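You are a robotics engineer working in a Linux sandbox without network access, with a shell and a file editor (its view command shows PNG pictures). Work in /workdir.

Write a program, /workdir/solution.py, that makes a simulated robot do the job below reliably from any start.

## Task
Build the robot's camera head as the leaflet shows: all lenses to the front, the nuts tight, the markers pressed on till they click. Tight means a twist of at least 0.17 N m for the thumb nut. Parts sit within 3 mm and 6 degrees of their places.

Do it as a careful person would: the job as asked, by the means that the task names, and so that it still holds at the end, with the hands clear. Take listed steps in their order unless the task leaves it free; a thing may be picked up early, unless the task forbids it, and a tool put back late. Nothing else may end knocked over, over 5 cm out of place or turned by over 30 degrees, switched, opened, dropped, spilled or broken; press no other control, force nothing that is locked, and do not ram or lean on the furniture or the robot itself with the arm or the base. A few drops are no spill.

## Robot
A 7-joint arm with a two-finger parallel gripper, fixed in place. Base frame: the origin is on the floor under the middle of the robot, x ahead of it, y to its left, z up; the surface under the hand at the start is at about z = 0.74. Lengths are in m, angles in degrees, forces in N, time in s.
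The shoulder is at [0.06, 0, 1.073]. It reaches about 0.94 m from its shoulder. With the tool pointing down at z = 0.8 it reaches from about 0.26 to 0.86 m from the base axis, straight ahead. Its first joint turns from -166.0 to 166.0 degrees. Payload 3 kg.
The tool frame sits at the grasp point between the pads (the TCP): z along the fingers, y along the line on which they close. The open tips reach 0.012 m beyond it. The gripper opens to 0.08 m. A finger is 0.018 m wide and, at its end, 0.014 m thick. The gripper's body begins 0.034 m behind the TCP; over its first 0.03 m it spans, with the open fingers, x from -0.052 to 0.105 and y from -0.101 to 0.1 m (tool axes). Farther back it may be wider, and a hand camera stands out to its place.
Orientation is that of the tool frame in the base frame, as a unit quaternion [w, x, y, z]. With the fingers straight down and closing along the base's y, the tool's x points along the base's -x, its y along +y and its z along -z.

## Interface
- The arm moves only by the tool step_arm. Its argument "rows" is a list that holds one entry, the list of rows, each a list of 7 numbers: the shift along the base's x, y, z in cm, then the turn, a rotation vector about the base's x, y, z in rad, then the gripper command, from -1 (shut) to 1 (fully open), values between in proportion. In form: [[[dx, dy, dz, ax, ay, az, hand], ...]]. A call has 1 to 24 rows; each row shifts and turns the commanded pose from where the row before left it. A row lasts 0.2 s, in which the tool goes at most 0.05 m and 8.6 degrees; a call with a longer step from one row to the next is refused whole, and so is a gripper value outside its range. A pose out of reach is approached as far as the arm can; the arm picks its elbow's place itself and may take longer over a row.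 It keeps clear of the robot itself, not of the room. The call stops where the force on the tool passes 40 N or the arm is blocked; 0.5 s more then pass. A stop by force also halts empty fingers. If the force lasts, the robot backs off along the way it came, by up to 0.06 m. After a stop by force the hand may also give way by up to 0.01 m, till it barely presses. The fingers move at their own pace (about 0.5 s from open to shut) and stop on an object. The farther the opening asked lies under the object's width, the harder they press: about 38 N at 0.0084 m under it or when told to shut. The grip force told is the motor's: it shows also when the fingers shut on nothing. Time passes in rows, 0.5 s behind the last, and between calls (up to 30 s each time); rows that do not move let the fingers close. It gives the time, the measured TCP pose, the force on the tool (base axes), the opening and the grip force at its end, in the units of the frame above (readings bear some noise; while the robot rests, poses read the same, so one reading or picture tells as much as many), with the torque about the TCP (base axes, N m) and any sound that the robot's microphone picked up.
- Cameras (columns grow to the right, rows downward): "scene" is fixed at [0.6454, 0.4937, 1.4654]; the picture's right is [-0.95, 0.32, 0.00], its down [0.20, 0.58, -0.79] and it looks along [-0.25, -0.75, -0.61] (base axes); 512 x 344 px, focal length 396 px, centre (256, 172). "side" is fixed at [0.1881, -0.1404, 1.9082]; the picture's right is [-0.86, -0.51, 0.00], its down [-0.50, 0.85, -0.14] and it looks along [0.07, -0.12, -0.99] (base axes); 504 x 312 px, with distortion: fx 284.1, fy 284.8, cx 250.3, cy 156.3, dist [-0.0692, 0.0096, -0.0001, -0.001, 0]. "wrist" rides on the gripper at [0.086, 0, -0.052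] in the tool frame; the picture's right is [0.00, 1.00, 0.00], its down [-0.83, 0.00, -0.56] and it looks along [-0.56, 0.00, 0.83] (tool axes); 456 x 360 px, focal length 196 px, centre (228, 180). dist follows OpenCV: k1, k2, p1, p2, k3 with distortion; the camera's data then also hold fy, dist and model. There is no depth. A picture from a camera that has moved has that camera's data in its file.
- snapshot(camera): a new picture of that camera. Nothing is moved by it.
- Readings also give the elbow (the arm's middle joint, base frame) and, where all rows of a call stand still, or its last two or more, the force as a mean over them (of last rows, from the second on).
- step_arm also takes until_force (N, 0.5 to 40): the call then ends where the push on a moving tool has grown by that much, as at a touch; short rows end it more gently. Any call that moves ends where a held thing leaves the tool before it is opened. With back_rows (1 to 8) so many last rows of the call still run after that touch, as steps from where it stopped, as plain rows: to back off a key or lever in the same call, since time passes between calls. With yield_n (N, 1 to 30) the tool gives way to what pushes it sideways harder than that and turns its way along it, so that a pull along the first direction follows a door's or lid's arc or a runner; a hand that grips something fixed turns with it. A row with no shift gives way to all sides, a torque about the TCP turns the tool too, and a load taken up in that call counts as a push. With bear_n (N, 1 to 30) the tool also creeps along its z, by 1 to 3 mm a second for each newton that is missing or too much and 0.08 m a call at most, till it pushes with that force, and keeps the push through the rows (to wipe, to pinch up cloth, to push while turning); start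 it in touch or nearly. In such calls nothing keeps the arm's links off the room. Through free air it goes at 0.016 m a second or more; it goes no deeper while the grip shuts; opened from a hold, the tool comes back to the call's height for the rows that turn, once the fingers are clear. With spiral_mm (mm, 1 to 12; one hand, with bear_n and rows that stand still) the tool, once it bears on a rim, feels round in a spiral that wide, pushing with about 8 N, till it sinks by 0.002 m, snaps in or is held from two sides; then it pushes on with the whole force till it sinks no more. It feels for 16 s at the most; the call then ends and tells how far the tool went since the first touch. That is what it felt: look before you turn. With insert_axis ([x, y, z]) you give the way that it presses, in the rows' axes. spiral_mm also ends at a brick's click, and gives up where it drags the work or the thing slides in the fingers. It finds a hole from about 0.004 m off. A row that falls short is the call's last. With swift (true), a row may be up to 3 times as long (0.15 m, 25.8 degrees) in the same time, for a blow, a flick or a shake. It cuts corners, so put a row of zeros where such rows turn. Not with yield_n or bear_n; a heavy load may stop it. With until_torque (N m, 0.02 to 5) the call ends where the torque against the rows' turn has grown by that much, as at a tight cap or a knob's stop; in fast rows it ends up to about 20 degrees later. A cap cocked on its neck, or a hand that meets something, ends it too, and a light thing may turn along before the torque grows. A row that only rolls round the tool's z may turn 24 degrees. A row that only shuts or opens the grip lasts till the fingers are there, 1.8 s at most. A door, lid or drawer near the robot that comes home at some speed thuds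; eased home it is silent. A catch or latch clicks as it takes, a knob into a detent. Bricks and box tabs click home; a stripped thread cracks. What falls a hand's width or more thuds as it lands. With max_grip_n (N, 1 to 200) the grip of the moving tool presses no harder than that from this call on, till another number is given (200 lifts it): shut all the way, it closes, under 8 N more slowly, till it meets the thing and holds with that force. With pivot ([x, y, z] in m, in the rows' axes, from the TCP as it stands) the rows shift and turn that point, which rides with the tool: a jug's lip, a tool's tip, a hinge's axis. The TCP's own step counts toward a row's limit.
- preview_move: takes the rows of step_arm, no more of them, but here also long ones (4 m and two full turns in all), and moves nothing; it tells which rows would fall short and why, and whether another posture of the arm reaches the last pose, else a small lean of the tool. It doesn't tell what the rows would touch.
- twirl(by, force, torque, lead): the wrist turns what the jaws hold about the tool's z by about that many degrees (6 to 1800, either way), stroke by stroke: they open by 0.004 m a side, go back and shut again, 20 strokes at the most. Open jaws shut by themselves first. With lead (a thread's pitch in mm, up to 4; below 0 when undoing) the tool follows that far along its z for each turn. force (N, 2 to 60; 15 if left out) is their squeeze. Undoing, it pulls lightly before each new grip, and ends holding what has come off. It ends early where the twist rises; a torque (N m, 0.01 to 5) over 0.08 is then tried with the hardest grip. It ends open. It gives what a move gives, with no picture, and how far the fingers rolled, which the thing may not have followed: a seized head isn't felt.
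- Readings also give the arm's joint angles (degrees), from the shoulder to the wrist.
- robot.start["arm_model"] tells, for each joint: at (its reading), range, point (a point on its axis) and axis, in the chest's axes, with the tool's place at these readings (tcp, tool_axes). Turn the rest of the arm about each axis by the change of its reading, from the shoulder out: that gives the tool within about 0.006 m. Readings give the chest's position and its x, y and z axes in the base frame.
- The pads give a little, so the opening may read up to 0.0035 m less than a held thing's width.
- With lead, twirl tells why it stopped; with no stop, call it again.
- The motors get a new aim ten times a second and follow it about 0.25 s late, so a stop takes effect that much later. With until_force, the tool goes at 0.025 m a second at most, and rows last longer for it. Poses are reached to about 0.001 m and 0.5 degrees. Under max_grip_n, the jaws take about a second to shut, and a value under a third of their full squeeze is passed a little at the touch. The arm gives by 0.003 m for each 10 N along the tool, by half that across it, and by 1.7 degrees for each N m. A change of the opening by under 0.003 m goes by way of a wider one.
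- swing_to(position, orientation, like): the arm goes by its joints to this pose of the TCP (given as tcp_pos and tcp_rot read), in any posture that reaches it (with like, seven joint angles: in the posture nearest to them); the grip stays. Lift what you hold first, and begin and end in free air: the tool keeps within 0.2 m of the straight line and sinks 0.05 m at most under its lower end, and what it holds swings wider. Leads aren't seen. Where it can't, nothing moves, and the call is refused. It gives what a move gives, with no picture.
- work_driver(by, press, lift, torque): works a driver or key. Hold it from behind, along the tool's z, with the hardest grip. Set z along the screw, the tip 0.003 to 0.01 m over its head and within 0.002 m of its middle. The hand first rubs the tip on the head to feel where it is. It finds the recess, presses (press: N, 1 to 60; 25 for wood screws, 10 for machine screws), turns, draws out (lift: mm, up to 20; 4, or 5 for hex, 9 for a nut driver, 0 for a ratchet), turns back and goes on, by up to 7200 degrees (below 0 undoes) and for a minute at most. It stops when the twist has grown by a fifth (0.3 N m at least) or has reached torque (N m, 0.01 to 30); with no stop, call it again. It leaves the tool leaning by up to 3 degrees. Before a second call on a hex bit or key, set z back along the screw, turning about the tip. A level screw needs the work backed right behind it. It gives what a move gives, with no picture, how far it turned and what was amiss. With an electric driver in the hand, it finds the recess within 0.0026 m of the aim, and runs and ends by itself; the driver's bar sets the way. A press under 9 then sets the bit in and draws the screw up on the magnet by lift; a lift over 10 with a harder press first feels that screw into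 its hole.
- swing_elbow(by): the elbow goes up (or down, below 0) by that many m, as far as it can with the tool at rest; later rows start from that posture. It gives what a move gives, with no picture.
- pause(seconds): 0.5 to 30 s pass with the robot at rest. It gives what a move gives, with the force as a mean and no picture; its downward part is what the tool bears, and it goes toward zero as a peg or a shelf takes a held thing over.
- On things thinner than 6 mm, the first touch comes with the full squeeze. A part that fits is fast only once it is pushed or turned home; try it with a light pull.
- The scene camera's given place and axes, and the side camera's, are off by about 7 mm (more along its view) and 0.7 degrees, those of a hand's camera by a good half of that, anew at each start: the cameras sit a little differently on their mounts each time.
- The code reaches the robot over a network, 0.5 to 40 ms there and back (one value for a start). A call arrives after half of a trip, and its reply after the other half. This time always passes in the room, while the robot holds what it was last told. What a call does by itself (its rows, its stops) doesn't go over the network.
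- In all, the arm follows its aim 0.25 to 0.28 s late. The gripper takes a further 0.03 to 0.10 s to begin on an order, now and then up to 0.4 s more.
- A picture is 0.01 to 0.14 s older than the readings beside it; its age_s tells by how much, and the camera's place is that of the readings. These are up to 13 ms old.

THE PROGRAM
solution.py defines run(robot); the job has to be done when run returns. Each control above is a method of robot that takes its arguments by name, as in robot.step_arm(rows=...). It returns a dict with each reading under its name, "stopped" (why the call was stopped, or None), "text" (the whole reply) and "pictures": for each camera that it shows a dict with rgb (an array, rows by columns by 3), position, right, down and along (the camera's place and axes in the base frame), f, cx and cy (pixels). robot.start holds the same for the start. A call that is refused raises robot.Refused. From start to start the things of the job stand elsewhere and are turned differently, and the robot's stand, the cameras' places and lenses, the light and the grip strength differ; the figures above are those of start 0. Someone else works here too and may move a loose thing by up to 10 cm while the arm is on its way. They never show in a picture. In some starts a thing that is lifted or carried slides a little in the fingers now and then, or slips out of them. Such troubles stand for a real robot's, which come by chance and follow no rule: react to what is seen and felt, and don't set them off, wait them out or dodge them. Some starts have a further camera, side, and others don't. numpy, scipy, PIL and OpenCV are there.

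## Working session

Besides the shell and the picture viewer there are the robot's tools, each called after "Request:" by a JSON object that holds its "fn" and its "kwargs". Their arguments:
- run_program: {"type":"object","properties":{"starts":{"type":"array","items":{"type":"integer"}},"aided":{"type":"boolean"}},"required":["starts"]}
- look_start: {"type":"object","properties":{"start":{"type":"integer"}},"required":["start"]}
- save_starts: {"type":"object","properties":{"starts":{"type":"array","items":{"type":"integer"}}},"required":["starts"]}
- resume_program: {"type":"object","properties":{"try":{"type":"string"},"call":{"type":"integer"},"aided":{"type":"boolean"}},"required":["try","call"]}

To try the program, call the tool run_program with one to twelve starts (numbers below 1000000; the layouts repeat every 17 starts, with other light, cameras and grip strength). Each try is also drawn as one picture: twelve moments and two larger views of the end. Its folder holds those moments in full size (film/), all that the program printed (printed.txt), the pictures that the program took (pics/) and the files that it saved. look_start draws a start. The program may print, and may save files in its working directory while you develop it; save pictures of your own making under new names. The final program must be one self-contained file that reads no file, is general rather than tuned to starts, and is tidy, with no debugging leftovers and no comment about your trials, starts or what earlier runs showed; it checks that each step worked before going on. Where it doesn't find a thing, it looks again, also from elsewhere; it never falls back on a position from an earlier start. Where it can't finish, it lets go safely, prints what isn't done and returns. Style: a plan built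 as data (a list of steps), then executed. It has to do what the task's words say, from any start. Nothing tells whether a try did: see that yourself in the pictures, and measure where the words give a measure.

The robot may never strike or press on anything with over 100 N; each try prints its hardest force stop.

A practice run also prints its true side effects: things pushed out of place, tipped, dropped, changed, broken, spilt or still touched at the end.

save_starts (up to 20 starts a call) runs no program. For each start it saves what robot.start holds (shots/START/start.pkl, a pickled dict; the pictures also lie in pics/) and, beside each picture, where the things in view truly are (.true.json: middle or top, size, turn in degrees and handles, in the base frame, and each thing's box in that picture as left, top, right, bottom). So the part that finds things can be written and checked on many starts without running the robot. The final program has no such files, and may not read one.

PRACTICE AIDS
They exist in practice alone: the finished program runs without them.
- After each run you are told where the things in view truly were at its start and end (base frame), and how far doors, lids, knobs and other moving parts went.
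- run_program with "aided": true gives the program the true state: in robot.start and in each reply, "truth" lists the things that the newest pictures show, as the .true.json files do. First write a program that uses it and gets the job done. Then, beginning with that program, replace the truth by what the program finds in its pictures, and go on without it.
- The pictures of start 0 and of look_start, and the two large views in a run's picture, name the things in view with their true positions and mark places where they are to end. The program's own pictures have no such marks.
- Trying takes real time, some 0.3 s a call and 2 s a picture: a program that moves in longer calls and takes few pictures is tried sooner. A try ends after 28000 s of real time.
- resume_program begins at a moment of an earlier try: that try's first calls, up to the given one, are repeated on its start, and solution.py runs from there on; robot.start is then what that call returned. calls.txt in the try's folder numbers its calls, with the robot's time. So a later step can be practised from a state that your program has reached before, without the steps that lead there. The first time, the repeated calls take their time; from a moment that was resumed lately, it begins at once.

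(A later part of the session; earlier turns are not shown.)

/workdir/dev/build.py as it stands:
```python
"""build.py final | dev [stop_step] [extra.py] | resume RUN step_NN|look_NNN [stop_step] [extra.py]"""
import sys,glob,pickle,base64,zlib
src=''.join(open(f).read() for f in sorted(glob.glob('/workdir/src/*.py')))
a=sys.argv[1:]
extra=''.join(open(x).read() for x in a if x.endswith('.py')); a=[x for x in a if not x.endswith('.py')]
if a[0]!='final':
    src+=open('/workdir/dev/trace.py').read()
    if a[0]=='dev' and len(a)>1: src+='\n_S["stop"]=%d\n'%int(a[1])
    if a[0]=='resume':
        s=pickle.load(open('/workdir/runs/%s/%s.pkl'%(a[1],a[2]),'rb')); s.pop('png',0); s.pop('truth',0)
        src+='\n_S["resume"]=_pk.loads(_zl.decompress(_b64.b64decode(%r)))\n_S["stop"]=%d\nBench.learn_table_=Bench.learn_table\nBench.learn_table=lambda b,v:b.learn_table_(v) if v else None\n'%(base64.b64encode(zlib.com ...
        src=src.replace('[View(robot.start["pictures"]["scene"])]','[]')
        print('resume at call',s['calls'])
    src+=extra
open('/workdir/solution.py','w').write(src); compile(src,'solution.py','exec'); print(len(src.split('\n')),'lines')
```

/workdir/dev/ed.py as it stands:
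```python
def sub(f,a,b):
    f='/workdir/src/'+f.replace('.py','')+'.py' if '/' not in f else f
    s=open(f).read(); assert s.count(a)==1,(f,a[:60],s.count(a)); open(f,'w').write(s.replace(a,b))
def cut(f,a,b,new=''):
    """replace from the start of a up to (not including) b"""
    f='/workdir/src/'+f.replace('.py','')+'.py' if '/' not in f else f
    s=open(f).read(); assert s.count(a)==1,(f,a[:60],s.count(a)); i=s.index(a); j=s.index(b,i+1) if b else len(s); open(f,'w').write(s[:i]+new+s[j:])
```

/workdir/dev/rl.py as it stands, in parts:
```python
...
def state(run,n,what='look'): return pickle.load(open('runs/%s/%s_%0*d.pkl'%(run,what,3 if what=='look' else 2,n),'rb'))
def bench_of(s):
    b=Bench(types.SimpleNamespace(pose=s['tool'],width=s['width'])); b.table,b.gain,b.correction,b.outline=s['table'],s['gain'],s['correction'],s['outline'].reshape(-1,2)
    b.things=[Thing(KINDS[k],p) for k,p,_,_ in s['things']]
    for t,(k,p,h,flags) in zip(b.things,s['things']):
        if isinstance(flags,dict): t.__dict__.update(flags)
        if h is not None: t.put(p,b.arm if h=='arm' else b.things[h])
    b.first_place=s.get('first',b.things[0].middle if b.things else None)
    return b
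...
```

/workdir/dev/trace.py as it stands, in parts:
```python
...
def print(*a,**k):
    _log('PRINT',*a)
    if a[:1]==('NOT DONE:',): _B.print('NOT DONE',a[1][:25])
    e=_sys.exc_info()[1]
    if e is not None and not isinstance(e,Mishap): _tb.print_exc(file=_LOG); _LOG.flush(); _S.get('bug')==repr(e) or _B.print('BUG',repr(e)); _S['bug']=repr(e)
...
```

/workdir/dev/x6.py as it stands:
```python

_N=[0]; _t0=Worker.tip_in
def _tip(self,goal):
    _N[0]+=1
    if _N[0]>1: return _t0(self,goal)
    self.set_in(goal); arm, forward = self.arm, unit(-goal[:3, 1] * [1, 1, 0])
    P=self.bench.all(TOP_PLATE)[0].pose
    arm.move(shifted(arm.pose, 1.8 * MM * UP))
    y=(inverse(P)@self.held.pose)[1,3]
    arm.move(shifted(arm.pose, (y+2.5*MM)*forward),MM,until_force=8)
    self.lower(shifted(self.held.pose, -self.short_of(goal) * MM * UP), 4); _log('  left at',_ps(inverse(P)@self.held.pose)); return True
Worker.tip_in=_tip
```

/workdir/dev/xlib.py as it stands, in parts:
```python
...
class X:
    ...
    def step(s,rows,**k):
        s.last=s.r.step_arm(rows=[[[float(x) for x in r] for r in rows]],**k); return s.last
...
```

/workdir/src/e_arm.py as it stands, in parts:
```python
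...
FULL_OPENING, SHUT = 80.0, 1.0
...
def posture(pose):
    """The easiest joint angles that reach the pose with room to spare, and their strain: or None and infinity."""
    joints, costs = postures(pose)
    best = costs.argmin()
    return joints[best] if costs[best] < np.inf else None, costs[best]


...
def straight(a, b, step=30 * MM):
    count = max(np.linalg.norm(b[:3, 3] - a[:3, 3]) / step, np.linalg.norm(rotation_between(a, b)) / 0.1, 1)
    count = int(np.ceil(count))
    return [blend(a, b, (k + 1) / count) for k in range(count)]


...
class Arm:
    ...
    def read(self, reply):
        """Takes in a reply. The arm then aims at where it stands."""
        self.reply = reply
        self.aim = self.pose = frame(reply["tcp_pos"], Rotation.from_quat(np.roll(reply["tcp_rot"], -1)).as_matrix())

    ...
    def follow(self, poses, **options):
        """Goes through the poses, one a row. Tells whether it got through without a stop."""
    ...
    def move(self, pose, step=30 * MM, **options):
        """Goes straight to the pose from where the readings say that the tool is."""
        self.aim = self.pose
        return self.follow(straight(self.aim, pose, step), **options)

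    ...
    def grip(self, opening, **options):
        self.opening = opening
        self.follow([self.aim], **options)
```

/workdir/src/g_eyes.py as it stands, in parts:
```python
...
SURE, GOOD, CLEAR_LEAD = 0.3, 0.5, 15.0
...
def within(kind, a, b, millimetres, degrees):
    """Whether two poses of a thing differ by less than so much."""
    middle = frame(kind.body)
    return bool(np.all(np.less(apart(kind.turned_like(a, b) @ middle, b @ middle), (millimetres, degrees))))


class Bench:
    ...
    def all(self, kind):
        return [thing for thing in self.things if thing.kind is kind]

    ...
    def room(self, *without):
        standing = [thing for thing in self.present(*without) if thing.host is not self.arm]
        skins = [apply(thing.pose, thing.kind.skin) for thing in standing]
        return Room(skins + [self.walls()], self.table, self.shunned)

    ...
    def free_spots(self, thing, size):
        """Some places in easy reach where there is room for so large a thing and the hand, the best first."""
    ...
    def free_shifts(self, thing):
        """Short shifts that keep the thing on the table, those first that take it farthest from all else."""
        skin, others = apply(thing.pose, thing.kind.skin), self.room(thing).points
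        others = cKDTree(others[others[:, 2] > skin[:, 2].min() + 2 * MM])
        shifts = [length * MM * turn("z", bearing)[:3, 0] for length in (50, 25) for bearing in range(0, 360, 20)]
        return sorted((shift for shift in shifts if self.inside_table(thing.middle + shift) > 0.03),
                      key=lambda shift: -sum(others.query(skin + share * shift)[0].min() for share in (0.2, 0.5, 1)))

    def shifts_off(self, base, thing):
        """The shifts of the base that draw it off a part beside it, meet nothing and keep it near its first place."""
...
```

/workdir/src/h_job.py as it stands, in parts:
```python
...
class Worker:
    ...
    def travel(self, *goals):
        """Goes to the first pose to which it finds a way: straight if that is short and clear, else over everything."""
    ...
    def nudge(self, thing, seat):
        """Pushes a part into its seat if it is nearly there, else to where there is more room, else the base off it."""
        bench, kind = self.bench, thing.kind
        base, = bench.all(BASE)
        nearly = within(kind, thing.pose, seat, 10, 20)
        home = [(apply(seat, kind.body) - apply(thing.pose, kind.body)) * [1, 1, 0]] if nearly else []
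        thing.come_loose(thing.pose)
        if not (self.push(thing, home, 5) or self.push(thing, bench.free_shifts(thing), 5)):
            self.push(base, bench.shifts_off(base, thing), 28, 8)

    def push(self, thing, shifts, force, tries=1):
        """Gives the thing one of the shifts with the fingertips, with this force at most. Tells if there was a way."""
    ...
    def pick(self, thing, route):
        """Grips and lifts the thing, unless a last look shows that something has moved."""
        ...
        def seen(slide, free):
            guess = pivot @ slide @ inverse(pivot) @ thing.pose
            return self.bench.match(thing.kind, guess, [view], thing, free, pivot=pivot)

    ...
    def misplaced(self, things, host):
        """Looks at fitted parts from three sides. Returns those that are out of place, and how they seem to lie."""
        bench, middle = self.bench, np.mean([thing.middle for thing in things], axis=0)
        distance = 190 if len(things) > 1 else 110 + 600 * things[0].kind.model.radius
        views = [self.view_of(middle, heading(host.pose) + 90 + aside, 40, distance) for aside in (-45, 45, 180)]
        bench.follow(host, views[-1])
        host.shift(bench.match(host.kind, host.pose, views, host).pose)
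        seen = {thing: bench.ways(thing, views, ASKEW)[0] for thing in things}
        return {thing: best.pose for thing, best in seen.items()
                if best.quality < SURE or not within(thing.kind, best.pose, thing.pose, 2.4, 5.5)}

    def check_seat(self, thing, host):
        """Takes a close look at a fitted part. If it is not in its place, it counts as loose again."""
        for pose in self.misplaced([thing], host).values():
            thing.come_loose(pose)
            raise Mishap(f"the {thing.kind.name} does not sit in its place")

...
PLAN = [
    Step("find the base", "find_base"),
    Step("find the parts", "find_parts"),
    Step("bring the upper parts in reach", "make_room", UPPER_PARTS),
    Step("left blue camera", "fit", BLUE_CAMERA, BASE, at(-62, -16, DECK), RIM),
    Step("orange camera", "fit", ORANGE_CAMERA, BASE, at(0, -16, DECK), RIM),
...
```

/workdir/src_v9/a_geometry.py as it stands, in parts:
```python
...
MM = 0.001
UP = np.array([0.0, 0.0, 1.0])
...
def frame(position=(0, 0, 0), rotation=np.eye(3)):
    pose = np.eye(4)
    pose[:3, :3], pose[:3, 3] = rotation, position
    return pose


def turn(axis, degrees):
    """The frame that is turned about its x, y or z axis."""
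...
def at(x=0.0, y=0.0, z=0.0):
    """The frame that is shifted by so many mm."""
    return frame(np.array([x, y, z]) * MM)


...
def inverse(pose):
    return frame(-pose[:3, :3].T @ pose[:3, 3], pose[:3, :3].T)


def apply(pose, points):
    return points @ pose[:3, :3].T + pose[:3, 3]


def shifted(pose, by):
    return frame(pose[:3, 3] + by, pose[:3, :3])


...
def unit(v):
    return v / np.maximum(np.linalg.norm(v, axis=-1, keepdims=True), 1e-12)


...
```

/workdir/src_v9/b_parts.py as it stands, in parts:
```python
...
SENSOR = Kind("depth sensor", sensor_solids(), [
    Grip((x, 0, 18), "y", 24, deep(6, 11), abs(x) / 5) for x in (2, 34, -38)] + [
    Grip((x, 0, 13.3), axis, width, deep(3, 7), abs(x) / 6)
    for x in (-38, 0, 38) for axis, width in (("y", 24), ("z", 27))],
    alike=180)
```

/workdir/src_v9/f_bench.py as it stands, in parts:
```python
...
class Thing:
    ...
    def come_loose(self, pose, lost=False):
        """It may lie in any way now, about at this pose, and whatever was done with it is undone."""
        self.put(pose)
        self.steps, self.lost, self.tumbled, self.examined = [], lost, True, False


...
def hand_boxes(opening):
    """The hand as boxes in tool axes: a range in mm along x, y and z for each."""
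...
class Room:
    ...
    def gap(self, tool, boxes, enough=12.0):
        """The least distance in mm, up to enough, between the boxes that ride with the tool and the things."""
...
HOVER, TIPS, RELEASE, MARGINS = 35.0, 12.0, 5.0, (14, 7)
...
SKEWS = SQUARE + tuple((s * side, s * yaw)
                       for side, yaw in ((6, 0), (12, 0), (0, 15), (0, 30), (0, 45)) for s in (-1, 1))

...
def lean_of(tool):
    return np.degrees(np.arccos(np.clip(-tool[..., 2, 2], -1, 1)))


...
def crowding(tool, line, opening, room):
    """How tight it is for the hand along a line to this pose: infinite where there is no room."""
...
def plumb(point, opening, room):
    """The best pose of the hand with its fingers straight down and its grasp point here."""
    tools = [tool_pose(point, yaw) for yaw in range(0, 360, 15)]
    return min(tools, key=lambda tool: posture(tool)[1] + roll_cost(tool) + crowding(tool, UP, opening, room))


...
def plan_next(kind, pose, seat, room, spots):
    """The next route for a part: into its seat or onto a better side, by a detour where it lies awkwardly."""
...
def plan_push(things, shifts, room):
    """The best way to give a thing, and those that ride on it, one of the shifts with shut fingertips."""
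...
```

```bash
cd /workdir; d=$(ls -d runs/040*); cut -c1-190 $d/log.txt | tail -n +9
```

```text
 493 1293.4   hold [101] 0.1s [-8.9 0.3 26.7|-180.0 -18.0 0.0]
 493 1293.4   match top plate [101] q 0.75 e 133 d [0.1 -0.3 0.0|0.0 0.0 -0.1]
 495 1294.9   CALL step_arm {'until_force': 4} | stopped in row 4: TOUCH F [0.1, 0.4, -0.2] T [0.01, 0.0, -0.04] z 870.2 w 23.5
 495 1296.2   lower short 4.99 F [0.1, 0.4, -0.2] off [-0.2 3.5 3.9|0.3 0.4 0.1]
 496 1296.2   CALL step_arm {'bear_n': 8, 'spiral_mm': 4} | the tool went since the first touch: [-0.0033, 0.0024, -0.0044] F [2.1, 2.8, 6.8] T [-0.01, -0.06, 0.07] z 864.7 w 23.5
 497 1313.3   CALL step_arm {'until_force': 4} | stopped in row 2: TOUCH F [-0.3, 1.3, 2.2] T [-0.15, 0.05, -0.02] z 865.0 w 23.5
 497 1314.2   lower short -0.22 F [-0.3, 1.3, 2.2] off [-2.8 -2.2 0.8|0.2 2.0 0.8]
 500 1317.0   CALL step_arm {'until_force': 4} | stopped in row 3: TOUCH F [0.1, 0.8, 0.2] T [-0.06, 0.0, -0.03] z 865.3 w 23.5
 500 1318.1   lower short 0.12 F [0.1, 0.8, 0.2] off [-0.2 0.0 0.1|0.0 0.0 0.0]
 500 1318.1   left at [-3.0 -3.4 11.4|26.3 1.8 1.7]
 503 1320.7   match top plate [102] q 0.79 e 166 d [-0.2 -0.0 0.0|0.0 0.0 0.1]
 503 1320.7   match depth sensor [102] q 0.37 e -32 d [-0.0 0.2 0.0|0.0 0.0 -1.0]
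 515 1338.2   match top plate [105] q 0.52 e 100 d [0.3 0.4 0.0|0.0 0.0 0.1]
 515 1338.2   match top plate [103, 104, 105] q 0.55 e 324 d [-0.1 -0.1 0.0|0.0 0.0 -0.1]
 515 1338.2   ways depth sensor [103, 104, 105] 1.7s q 0.59 e 248 r0 [507.5 -77.7 837.6|14.0 0.2 -104.8] d [0.5 4.9 3.0|14.0 0.2 0.1] | next [(49, 0)]
 515 1338.2 MISHAP the depth sensor does not sit in its place
 515 1338.2 PRINT setback at depth sensor: the depth sensor does not sit in its place
 516 1342.2 STEP 30 depth sensor
 518 1349.3   ways depth sensor [106] 2.8s q 0.82 e 154 r0 [513.1 -79.3 837.1|25.5 -1.3 -105.5] d [0.2 5.5 -1.9|11.5 -1.5 -0.3] | next [(136, 2), (92, 1)]
 521 1356.9   ways depth sensor [106, 107] 7.2s q 0.77 e 300 r0 [513.8 -79.4 837.9|28.7 0.2 -105.0] d [-0.1 1.0 0.4|3.2 1.5 -0.2] | next [(266, 2), (147, 0)]
 525 1369.7   ways depth sensor [106, 107, 108] 9.7s q 0.70 e 273 r2 [501.5 -76.0 863.7|167.1 -0.2 75.1] d [-0.1 1.2 28.8|-164.1 -0.1 -179.9] | next [(245, 0), (199, 1)]
 525 1369.7   review lost: []
 525 1369.7   DETOUR depth sensor cost inf 7.6s None
 531 1399.1   CALL step_arm {'until_force': 5} | stopped in row 13: TOUCH F [0.2, 1.9, 0.1] T [0.03, -0.02, 0.0] z 858.7 w 0.0
 533 1404.7 MISHAP there was no way to grip the depth sensor
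 533 1404.7 PRINT setback at depth sensor: there was no way to grip the depth sensor
 534 1406.4 STEP 30 depth sensor
 537 1414.0   ways depth sensor [109] 1.9s q 0.76 e 153 r2 [503.2 -75.9 862.3|169.6 1.3 74.5] d [4.3 1.2 1.7|2.5 -1.7 0.3] | next [(100, 0), (77, 1)]
 540 1420.8   ways depth sensor [109, 110] 8.6s q 0.77 e 305 r2 [502.6 -75.8 862.9|168.7 0.5 74.8] d [-0.1 -0.5 -0.7|-1.0 0.9 -0.2] | next [(175, 0), (150, 2)]
 544 1435.1   ways depth sensor [109, 110, 111] 9.7s q 0.75 e 378 r2 [502.0 -75.8 863.7|168.2 -0.0 75.1] d [-0.2 -0.4 -0.9|-0.5 0.6 -0.2] | next [(271, 0), (225, 1)]
 544 1435.1   review lost: []
 544 1435.1   DETOUR depth sensor cost inf 8.3s None
 550 1465.0   CALL step_arm {'until_force': 5} | stopped in row 11: TOUCH F [1.0, 1.8, -0.6] T [0.01, 0.0, 0.03] z 857.6 w 0.0
 552 1470.1 MISHAP there was no way to grip the depth sensor
 552 1470.1 PRINT setback at depth sensor: there was no way to grip the depth sensor
 553 1471.8 STEP 30 depth sensor
 556 1478.5   ways depth sensor [112] 3.2s q 0.76 e 153 r2 [503.1 -76.0 862.1|170.3 1.5 74.4] d [2.0 2.1 2.1|2.2 -1.6 0.3] | next [(97, 0), (95, 2)]
 559 1486.7   ways depth sensor [112, 113] 6.4s q 0.74 e 282 r2 [502.1 -76.2 863.1|169.0 -0.2 75.2] d [-0.5 -0.7 -1.1|-1.3 1.8 -0.4] | next [(266, 0), (165, 0)]
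 563 1498.9   ways depth sensor [112, 113, 114] 11.7s q 0.74 e 367 r2 [501.9 -76.1 863.4|168.7 -0.1 75.2] d [0.1 -0.2 -0.3|-0.3 -0.1 -0.0] | next [(230, 0), (180, 1)]
 563 1498.9   review lost: []
 563 1498.9   DETOUR depth sensor cost inf 8.1s None
 569 1532.8   CALL step_arm {'until_force': 5} | stopped in row 12: TOUCH F [-0.6, -1.5, -0.3] T [-0.02, 0.02, -0.02] z 859.5 w 0.0
 571 1538.2 MISHAP there was no way to grip the depth sensor
 571 1538.2 PRINT setback at depth sensor: there was no way to grip the depth sensor
 572 1539.9 STEP 30 depth sensor
 576 1547.9   ways depth sensor [115] 2.3s q 0.79 e 120 r2 [502.3 -70.5 862.7|152.7 4.0 73.4] d [0.9 -1.3 0.4|-16.1 -4.3 0.9] | next [(74, 1), (72, 1)]
 578 1554.3   ways depth sensor [115, 116] 9.8s q 0.74 e 272 r0 [511.4 -73.9 835.8|18.6 -0.3 -105.1] d [1.2 -3.6 28.3|171.3 -4.0 -179.6] | next [(242, 2), (125, 0)]
 578 1554.3   ODD SWING [4.0, -6.0, -13.0, 151.0, 21.0, 24.0, -58.0] [15.0, -2.0, -27.0, 142.0, 18.0, 47.0, -125.0] [5.0, -2.0, -17.0, 142.0, 19.0, 47.0, -126.0]
 580 1567.0   ways depth sensor [115, 116, 117] 9.6s q 0.80 e 386 r2 [500.1 -74.4 864.1|153.5 0.1 75.3] d [3.6 -1.2 30.2|172.2 -0.3 -179.7] | next [(350, 0), (202, 2)]
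 580 1567.0   review lost: []
 580 1567.0   DETOUR depth sensor cost inf 5.7s None
 586 1596.1   CALL step_arm {'until_force': 5} | stopped in row 10: TOUCH F [0.8, -2.2, -0.4] T [-0.04, 0.02, -0.02] z 859.9 w 0.0
 588 1601.0 MISHAP there was no way to grip the depth sensor
 588 1601.0 PRINT setback at depth sensor: there was no way to grip the depth sensor
 589 1602.8 STEP 30 depth sensor
 592 1606.7   ways depth sensor [118] 1.9s q 0.79 e 119 r2 [501.9 -70.4 863.1|153.2 3.6 73.6] d [1.3 0.6 1.5|-0.3 -3.9 -0.1] | next [(105, 2), (69, 0)]
 594 1612.7   ways depth sensor [118, 119] 6.1s q 0.82 e 303 r2 [502.7 -71.3 860.9|154.4 0.6 74.8] d [-0.5 -0.1 2.4|1.2 3.3 0.3] | next [(283, 0), (236, 2)]
 597 1623.1   ways depth sensor [118, 119, 120] 8.8s q 0.69 e 274 r2 [500.2 -74.5 864.7|155.0 0.7 75.0] d [-3.8 0.2 -4.1|0.5 -0.1 -0.2] | next [(264, 0), (126, 2)]
 601 1636.3   ways depth sensor [118, 119, 120, 121] 11.7s q 0.66 e 397 r0 [506.8 -76.5 837.5|12.4 0.1 -104.7] d [0.1 -5.3 27.6|167.4 -0.8 -180.0] | next [(352, 2), (204, 1)]
 601 1636.3   review lost: []
 601 1636.3   DETOUR depth sensor cost inf 10.0s None
 607 1669.0   CALL step_arm {'until_force': 5} | stopped in row 14: TOUCH F [0.3, 0.1, -1.1] T [0.0, -0.02, -0.01] z 858.3 w 0.0
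 609 1674.7 MISHAP there was no way to grip the depth sensor
 609 1674.7 PRINT setback at depth sensor: there was no way to grip the depth sensor
 610 1676.4 STEP 30 depth sensor
 615 1685.8   ways depth sensor [122] 2.8s q 0.71 e 173 r0 [513.3 -75.5 840.5|17.1 0.1 -104.8] d [-6.7 0.8 2.9|4.7 0.0 -0.0] | next [(148, 2), (106, 0)]
 618 1693.7   ways depth sensor [122, 123] 6.0s q 0.65 e 212 r0 [513.8 -78.1 838.3|17.8 0.5 -105.0] d [2.4 0.4 -2.4|0.7 0.3 -0.4] | next [(194, 0), (169, 2)]
 621 1704.1   ways depth sensor [122, 123, 124] 12.4s q 0.71 e 339 r0 [513.3 -78.3 839.0|17.6 0.3 -105.1] d [0.3 -0.2 0.7|-0.2 -0.2 -0.0] | next [(229, 2), (203, 0)]
 621 1704.1   review lost: []
 621 1704.1   DETOUR depth sensor cost inf 10.0s None
 627 1744.0   CALL step_arm {'until_force': 5} | stopped in row 11: TOUCH F [0.6, -1.3, 0.1] T [-0.02, -0.03, -0.02] z 861.1 w 0.0
 629 1749.1 MISHAP there was no way to grip the depth sensor
 629 1749.1 PRINT setback at depth sensor: there was no way to grip the depth sensor
 630 1750.8 STEP 30 depth sensor
 633 1755.0   ways depth sensor [125] 2.1s q 0.77 e 152 r0 [512.4 -73.7 841.2|-17.2 0.2 75.2] d [-0.9 0.0 2.3|0.5 0.4 -179.5] | next [(140, 0), (132, 2)]
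 635 1761.2   ways depth sensor [125, 126] 10.2s q 0.78 e 302 r0 [513.7 -77.5 838.2|-18.6 0.5 74.7] d [-3.3 -1.2 -3.5|-1.5 0.4 -0.4] | next [(249, 0), (111, 2)]
 638 1775.9   ways depth sensor [125, 126, 127] 9.9s q 0.81 e 408 r0 [513.0 -78.1 838.2|17.2 0.4 -104.9] d [-0.7 0.5 0.1|-1.4 0.9 -179.9] | next [(273, 2), (234, 0)]
 638 1775.9   review lost: []
 638 1775.9   DETOUR depth sensor cost inf 9.3s None
 645 1813.3   CALL step_arm {'until_force': 5} | stopped in row 13: TOUCH F [1.0, -2.5, -0.2] T [0.01, 0.01, 0.03] z 860.4 w 0.0
 647 1818.8 MISHAP there was no way to grip the depth sensor
 647 1818.8 PRINT setback at depth sensor: there was no way to grip the depth sensor
 648 1820.5 STEP 30 depth sensor
 652 1826.4   ways depth sensor [128] 2.1s q 0.81 e 167 r0 [514.1 -75.0 839.6|18.9 -2.8 -106.2] d [0.1 0.5 1.3|1.7 -3.4 -0.3] | next [(144, 0), (132, 2)]
 654 1832.5   ways depth sensor [128, 129] 5.9s q 0.80 e 315 r0 [519.4 -75.7 839.0|30.4 -1.2 -105.4] d [-0.7 4.8 -2.2|11.6 1.8 0.2] | next [(284, 0), (192, 2)]
 657 1842.8   ways depth sensor [128, 129, 130] 9.1s q 0.78 e 332 r0 [515.6 -78.8 840.7|25.8 -0.1 -104.8] d [4.0 -1.6 2.8|-4.6 1.3 0.0] | next [(259, 2), (258, 0)]
 657 1842.8   review lost: []
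 657 1842.8   DETOUR depth sensor cost inf 6.9s None
 664 1874.8   CALL step_arm {'until_force': 5} | stopped in row 9: TOUCH F [0.1, 1.3, 0.1] T [0.01, 0.02, 0.0] z 863.0 w 0.0
 666 1879.5 MISHAP there was no way to grip the depth sensor
 666 1879.5 PRINT setback at depth sensor: there was no way to grip the depth sensor
 670 1886.7 PRINT NOT DONE: depth sensor, left lamp, right lamp, check the upper deck, take the hand away
```

```bash
cd /workdir && python - <<'E'
exec(open('dev/ed.py').read())
sub('f_bench','''((6, 0), (12, 0), (0, 15), (0, 30), (0, 45)) for s in (-1, 1))''','''((6, 0), (12, 0), (20, 0), (0, 15), (0, 30), (0, 45)) for s in (-1, 1))''')
sub('h_job','''        return {thing: best.pose for thing, best in seen.items()''','''        return {thing: best for thing, best in seen.items()''')
sub('h_job','''        for pose in self.misplaced([thing], host).values():
            thing.come_loose(pose)
''','''        for seen in self.misplaced([thing], host).values():
            plain = seen.quality > GOOD and not within(thing.kind, seen.pose, thing.pose, 6, 10)
            thing.come_loose(seen.pose)
            thing.examined = plain
''')
E
awk 'length>120' src/*.py; python - <<'E'
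exec(open('dev/rl.py').read())
for run in ('037_start151','037_start144'):
  b=bench_of(state(run,31,'step')); s=b.all(SENSOR)[0]; seat=s.pose; step=PLAN[30]
  for d in (at(0.5,4.9,3)@turn('x',14),at(0,6.4,4.3)@turn('x',21),at(0,3,2.4)@turn('x',11)):
    s.come_loose(seat@d); t=time.time()
    r=plan_next(SENSOR,s.pose,seat@step.tilt,b.room(s),b.free_spots(s,SENSOR.model.radius))
    print(run,r.cost,r.final,r.grasp and (r.pick.opening,np.round((inverse(seat)@r.pick.tool)[:3,3]*1e3),np.round(lean_of(r.pick.tool))),round(time.time()-t,1))
E
```

```text
037_start151 inf False None 19.3
037_start151 inf False None 13.5
037_start151 inf True None 72.1
037_start144 inf False None 18.7
037_start144 inf False None 11.3
037_start144 inf False None 13.1
```

```bash
cd /workdir && python - <<'E'
exec(open('dev/rl.py').read())
run='037_start144'
b=bench_of(state(run,31,'step')); s=b.all(SENSOR)[0]; seat=s.pose; room=b.room(s)
for d in (at(0.5,4.9,3)@turn('x',14),at(0,6.4,4.3)@turn('x',21)):
  p=seat@d
  for x in (0,2,-36,36):
    row=[]
    for tilt in (20,26,32,40):
      best=(-9,)
      for zc in (18,21):
       for depth in (6,11):
        for flip in (0,180):
          mid=apply(p,np.array([x,0,zc])*MM)
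          R=frame(mid,seat[:3,:3])@turn('x',tilt)@turn('z',flip)@turn('x',180)@at(z=-depth)
          g=min(room.gap(shifted(R,k*MM*p[:3,2]),hand_boxes(31)) for k in (0,10,22,35)); g2=min(room.gap(shifted(R,-k*MM*R[:3,2]),hand_boxes(31)) for k in (0,10,22,35))
          best=max(best,(round(g2,1),round(g,1),round(room.gap(R,hand_boxes(31)),1),zc,depth))
      row.append(best)
    print(x,*[tuple(map(float,r)) for r in row])
E
```

```text
0 (0.0, 0.0, 0.0, 21.0, 11.0) (0.2, 0.2, 0.2, 21.0, 11.0) (1.0, 1.0, 1.0, 21.0, 11.0) (2.8, 2.8, 2.8, 21.0, 11.0)
2 (0.0, 0.0, 0.0, 21.0, 11.0) (0.0, 0.0, 0.0, 21.0, 11.0) (1.4, 1.1, 1.4, 21.0, 11.0) (3.6, 2.7, 3.6, 21.0, 11.0)
-36 (0.0, 0.0, 0.0, 21.0, 11.0) (0.0, 0.0, 0.0, 21.0, 11.0) (0.0, 0.0, 0.0, 21.0, 11.0) (2.2, 2.2, 2.2, 21.0, 11.0)
36 (0.0, 0.0, 0.0, 21.0, 11.0) (0.0, 0.0, 0.0, 21.0, 11.0) (0.0, 0.0, 0.0, 21.0, 11.0) (2.2, 2.2, 2.2, 21.0, 11.0)
0 (0.0, 0.0, 0.0, 21.0, 11.0) (0.5, 0.5, 0.5, 21.0, 11.0) (1.0, 1.0, 1.0, 21.0, 11.0) (3.3, 3.3, 3.3, 21.0, 11.0)
2 (0.0, 0.0, 0.0, 21.0, 11.0) (0.1, 0.1, 0.1, 21.0, 11.0) (2.5, 2.5, 2.5, 21.0, 11.0) (4.5, 4.5, 4.5, 21.0, 11.0)
-36 (0.0, 0.0, 0.0, 21.0, 11.0) (0.5, 0.5, 0.5, 21.0, 11.0) (1.0, 1.0, 1.0, 21.0, 11.0) (3.3, 3.3, 3.3, 21.0, 11.0)
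36 (0.0, 0.0, 0.0, 21.0, 11.0) (0.5, 0.5, 0.5, 21.0, 11.0) (1.0, 1.0, 1.0, 21.0, 11.0) (3.3, 3.3, 3.3, 21.0, 11.0)
```

```bash
cd /workdir && python - <<'E'
exec(open('dev/rl.py').read())
def ps(p):
    r=Rotation.from_matrix(p[:3,:3]).as_euler('xyz',degrees=True); return '[%.1f %.1f %.1f|%.1f %.1f %.1f]'%(*(p[:3,3]*1e3),*r)
for run in ('037_start151','037_start144'):
  b=bench_of(state(run,31,'step')); s=b.all(SENSOR)[0]; seat=s.pose
  for d in (at(0.5,4.9,3)@turn('x',14),at(0,6.4,4.3)@turn('x',21)):
    s.come_loose(seat@d); t=time.time()
    home=[(apply(seat,SENSOR.body)-apply(s.pose,SENSOR.body))*[1,1,0]]
    for sh in (home,[-4*MM*seat[:3,1]]):
      r=plan_push([s],sh,b.room(s)); print(run,np.round(sh[0]@seat[:3,:3]*1e3,1),r.cost,r.start is not None and ps(inverse(seat)@r.start),round(time.time()-t,1))
E
```

```text
037_start151 [-0.5 -1.7  0. ] inf False 0.4
037_start151 [-0. -4. -0.] inf False 0.8
037_start151 [ 0.  -1.6  0. ] inf False 0.4
037_start151 [-0. -4. -0.] inf False 0.8
037_start144 [-0.5 -1.7  0. ] inf False 0.4
037_start144 [ 0. -4. -0.] inf False 0.8
037_start144 [ 0.  -1.6 -0. ] inf False 0.4
037_start144 [ 0. -4. -0.] inf False 0.8
```

```bash
cd /workdir && python - <<'E'
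exec(open('dev/ed.py').read())
sub('f_bench','''((6, 0), (12, 0), (20, 0), (0, 15), (0, 30), (0, 45)) for s in (-1, 1))''','''((6, 0), (12, 0), (0, 15), (0, 30), (0, 45)) for s in (-1, 1))''')
sub('h_job','''        """Pushes a part into its seat if it is nearly there, else to where there is more room, else the base off it."""
''','''        """Works a part into its seat if it is nearly there. Else pushes it to more room, or the base off it."""
''')
sub('h_job','''        nearly = within(kind, thing.pose, seat, 10, 20)
''','''        nearly = within(kind, thing.pose, seat, 10, 30)
''')
sub('h_job','''        if not (self.push(thing, home, 5) or self.push(thing, bench.free_shifts(thing), 5)):
            self.push(base, bench.shifts_off(base, thing), 28, 8)
''','''        if not (self.push(thing, home, 5) or nearly and self.drag(thing, seat)
                or self.push(thing, bench.free_shifts(thing), 5)):
            self.push(base, bench.shifts_off(base, thing), 28, 8)

    def drag(self, thing, seat):
        """Rests the fingertips on a part's highest edge and draws it to its seat. Tells if there was a way."""
        arm, room, corners = self.arm, self.bench.room(thing), apply(thing.pose, thing.kind.model.corners)
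        ridge = corners[corners[:, 2] > corners[:, 2].max() - 1.5 * MM].mean(0)
        start, shift = plumb(ridge + TIPS * MM * UP, SHUT, room), (seat - thing.pose)[:3, 3] * [1, 1, 0]
        if posture(start)[1] + crowding(start, UP, SHUT, room) == np.inf:
            return False
        arm.grip(SHUT)
        self.travel(shifted(start, 10 * MM * UP))
        if not arm.move(shifted(start, -5 * MM * UP), MM, until_force=2):
            line = straight(arm.aim, shifted(arm.aim, shift + 3 * MM * unit(shift)), MM / 2)
            arm.follow(line, bear_n=3, insert_axis=[0, 0, -1])
            thing.shift(seat)
        arm.move(shifted(arm.pose, HOVER * MM * UP), 6 * MM)
        return True
''')
E
awk 'length>120' src/*.py; python - <<'E'
exec(open('dev/rl.py').read())
def ps(p):
    r=Rotation.from_matrix(p[:3,:3]).as_euler('xyz',degrees=True); return '[%.1f %.1f %.1f|%.1f %.1f %.1f]'%(*(p[:3,3]*1e3),*r)
for run in ('037_start151','037_start144','037_start159'):
  b=bench_of(state(run,31,'step')); s=b.all(SENSOR)[0]; seat=s.pose; room=b.room(s)
  for d in (at(0.5,4.9,3)@turn('x',14),at(0,6.4,4.3)@turn('x',21)):
    corners=apply(seat@d,SENSOR.model.corners); ridge = corners[corners[:, 2] > corners[:, 2].max() - 1.5 * MM].mean(0)
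    start=plumb(ridge + TIPS * MM * UP, SHUT, room); print(ps(inverse(seat)@start),posture(start)[1],crowding(start,UP,SHUT,room),room.gap(start,hand_boxes(SHUT)))
E
sed -i 's/    if _N\[0\]>1: return/    globals().__setitem__("PATIENCE",4)\n    if _N[0]>1: return/' dev/x6.py; python dev/build.py resume 037_start151 step_30 31 dev/x6.py
```

```text
[0.5 8.0 42.4|180.0 0.0 44.8] 4.210761642192403e-31 13.69032955058887 1.8529579590249199
[0.0 6.2 43.9|-180.0 0.0 -90.2] 5.146645063919029e-34 7.398864509054349 3.030650633975183
[0.5 8.0 42.4|-180.0 0.0 -93.4] 1.2988767660772983e-32 12.335010744712234 2.0222432269348474
[0.0 6.2 43.9|-180.0 0.0 -93.4] 1.4131207211410757e-32 5.63389171840773 3.6882713759401664
[0.5 8.0 42.4|180.0 0.0 39.7] 4.722921912361691e-33 13.016326035197801 1.9334473851572147
[0.0 6.2 43.9|180.0 0.0 84.7] 4.213910627243261e-32 6.72228910876996 3.252988455054117
resume at call 474
2545 lines
```

Request:
{"fn": "resume_program", "kwargs": {"try": "037_start151", "call": 474}}

```text
start 151: the program ran to its end; ended at 1419 s after 70 calls; force stops 0; side effects: none; picture: runs/041_start151/film.png
truly, at the start (base frame, m): head base middle [0.519, -0.082, 0.793], turned -104.0 degrees; blue camera middle [0.482, 0.142, 0.756], turned -85.0 degrees; blue camera middle [0.571, 0.12, 0.756], turned -81.0 degrees; orange camera middle [0.555, 0.219, 0.757], turned -61.0 degrees; circuit board middle [0.474, 0.29, 0.751], turned 103.0 degrees; spacer middle [0.355, 0.317, 0.761], turned -23.0 degrees; spacer middle [0.284, 0.185, 0.761], turned 72.0 degrees; spacer middle [0.374, -0.031, 0.761], turned -7.0 degrees; spacer middle [0.282, -0.144, 0.761], turned 102.0 degrees; top plate middle [0.508, -0.377, 0.768], turned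 -108.0 degrees; depth sensor middle [0.304, -0.477, 0.753], turned -114.0 degrees; yellow lamp middle [0.666, -0.378, 0.755], turned 69.0 degrees; yellow lamp middle [0.401, -0.245, 0.755], turned 176.0 degrees; thumb nut middle [0.301, -0.078, 0.747], turned 64.0 degrees; thumb nut middle [0.349, -0.234, 0.747], turned -105.0 degrees; thumb nut middle [0.334, -0.368, 0.747], turned -77.0 degrees
truly, at the end (base frame, m): head base middle [0.514, -0.079, 0.793], turned -105.0 degrees; blue camera middle [0.504, -0.012, 0.802], turned -105.0 degrees; blue camera middle [0.472, -0.132, 0.802], turned -105.0 degrees; orange camera middle [0.495, -0.073, 0.803], turned -105.0 degrees; circuit board middle [0.541, -0.086, 0.797], turned 76.0 degrees; spacer middle [0.573, 0.018, 0.807], turned -82.0 degrees; spacer middle [0.517, -0.191, 0.807], turned 36.0 degrees; spacer middle [0.511, 0.034, 0.807], turned -9.0 degrees; spacer middle [0.456, -0.175, 0.807], turned 81.0 degrees; top plate middle [0.514, -0.079, 0.836], turned -105.0 degrees; depth sensor middle [0.502, -0.076, 0.847], turned -105.0 degrees; yellow lamp middle [0.666, -0.378, 0.755], turned 69.0 degrees; yellow lamp middle [0.401, -0.245, 0.755], turned 176.0 degrees; thumb nut middle [0.518, -0.191, 0.841], turned 42.0 degrees; thumb nut middle [0.572, 0.018, 0.841], turned -90.0 degrees; thumb nut middle [0.456, -0.175, 0.841], turned -76.0 degrees
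stopped as asked
```

```bash
cd /workdir; d=$(ls -d runs/041*); cut -c1-190 $d/log.txt | tail -n +11
```

```text
 495 1295.6   CALL step_arm {'until_force': 4} | stopped in row 6: TOUCH F [-0.4, 1.0, 2.1] T [-0.07, 0.01, -0.01] z 866.0 w 23.7
 495 1297.4   lower short -0.22 F [-0.4, 1.0, 2.1] off [0.0 1.5 -1.0|-0.0 0.1 -0.2]
 498 1299.6   CALL step_arm {'until_force': 4} | stopped in row 3: TOUCH F [0.4, 0.1, -0.1] T [0.01, -0.05, -0.03] z 866.0 w 23.7
 498 1300.6   lower short -0.22 F [0.4, 0.1, -0.1] off [-0.1 -0.2 -0.2|-0.1 -0.1 0.0]
 498 1300.6   left at [-0.0 -2.4 11.0|26.0 0.2 -0.1]
 500 1301.6   CALL step_arm {} | heard: pop F [-0.1, -0.3, 0.1] T [-0.01, -0.01, 0.04] z 900.6 w 29.6
 501 1303.3   match top plate [102] q 0.78 e 156 d [0.7 0.2 0.0|0.0 0.0 -0.3]
 501 1303.3   match depth sensor [102] q 0.33 e -50 d [0.3 0.2 0.0|0.0 0.0 -0.9]
 510 1317.5   ODD SWING [12.0, -9.0, -23.0, 146.0, 8.0, 34.0, -117.0] [-27.0, 3.0, 16.0, 135.0, 1.0, 58.0, -175.0] [-10.0, 2.0, -0.0, 135.0, 2.0, 58.0, -176.0]
 513 1320.6   match top plate [105] q 0.53 e 108 d [-0.4 0.3 0.0|0.0 0.0 0.1]
 513 1320.6   match top plate [103, 104, 105] q 0.58 e 378 d [-0.1 -0.1 0.0|0.0 0.0 -0.1]
 513 1320.6   ways depth sensor [103, 104, 105] 1.8s q 0.61 e 281 r0 [507.5 -77.5 837.7|14.1 0.2 -104.7] d [0.6 5.0 3.1|14.1 0.2 0.2] | next [(25, 0)]
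 513 1320.6 MISHAP the depth sensor does not sit in its place
 513 1320.6 PRINT setback at depth sensor: the depth sensor does not sit in its place
 514 1324.8 STEP 30 depth sensor
 514 1324.8   DETOUR depth sensor cost inf 12.8s None
 518 1343.3   CALL step_arm {'until_force': 2} | stopped in row 12: TOUCH F [-0.4, 0.6, 1.2] T [-0.02, -0.02, 0.0] z 877.9 w 0.2
 519 1346.3   CALL step_arm {'bear_n': 3} |  F [-0.4, -2.7, 2.3] T [-0.01, 0.01, 0.01] z 873.1 w 0.2
 520 1351.9 MISHAP there was no way to grip the depth sensor
 520 1351.9 PRINT setback at depth sensor: there was no way to grip the depth sensor
 521 1353.6 STEP 30 depth sensor
 524 1360.3   ways depth sensor [106] 2.5s q 0.89 e 280 r0 [502.2 -75.7 834.8|0.7 0.5 -104.5] d [0.2 -0.6 0.2|0.7 0.5 0.4] | next [(136, 2), (129, 1)]
 528 1368.8   ways depth sensor [106, 107] 9.3s q 0.86 e 513 r0 [501.8 -75.7 835.4|0.6 -0.3 -105.1] d [0.1 -0.4 0.6|-0.0 -0.8 -0.5] | next [(303, 2), (185, 1)]
 532 1384.1   ways depth sensor [106, 107, 108] 15.7s q 0.86 e 638 r0 [502.3 -75.6 834.6|0.6 0.1 -104.9] d [-0.2 0.4 -0.8|-0.0 0.4 0.2] | next [(199, 1), (196, 0)]
 532 1384.1   review lost: []
 533 1384.1   match top plate [109] q 0.67 e 96 d [0.0 0.3 0.0|0.0 0.0 0.1]
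 533 1384.1   match depth sensor [109] q 0.91 e 129 d [0.0 -0.9 0.0|0.0 0.0 0.0]
 544 1418.9   match top plate [112] q 0.53 e 97 d [-0.0 -0.3 0.0|0.0 0.0 0.1]
 544 1418.9   match top plate [110, 111, 112] q 0.53 e 318 d [0.0 0.0 0.0|0.0 0.0 -0.0]
 544 1418.9   ways depth sensor [110, 111, 112] 1.4s q 0.86 e 613 r0 [502.3 -76.0 834.6|0.4 -0.0 -105.0] d [0.4 -0.4 -0.0|0.4 -0.0 -0.2] | next [(125, 0)]
 544 1418.9 PRINT done: depth sensor
 544 1418.9 STEP 31 left lamp
```

```bash
cd /workdir && grep -c "pop" runs/03[2-9]_*/log.txt runs/040*/log.txt | grep -v ":0"; grep -h -B3 "pop" runs/03[67]_*/log.txt | cut -c1-160 | head -20; python dev/build.py final; python -m pyflakes solution.py 2>&1 | head; cp -r src src_v10
```

```text
runs/036_start141/log.txt:1
 513 1341.5   match top plate [109] q 0.69 e 207 d [-0.0 0.1 0.0|0.0 0.0 0.0]
 515 1343.0   CALL step_arm {'until_force': 3} | heard: snap stopped in row 8: TOUCH F [0.9, -0.6, -2.1] T [0.01, -0.08, -0.01] z 898.8 w 16.8
 515 1345.1   lower short -0.40 F [0.9, -0.6, -2.1] off [-0.3 -0.2 -0.4|0.3 -0.1 0.0]
 517 1346.0   CALL step_arm {} | heard: pop F [0.1, -0.4, -0.3] T [-0.01, -0.02, 0.0] z 932.4 w 22.7
2407 lines
python3.13: No module named pyflakes
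```

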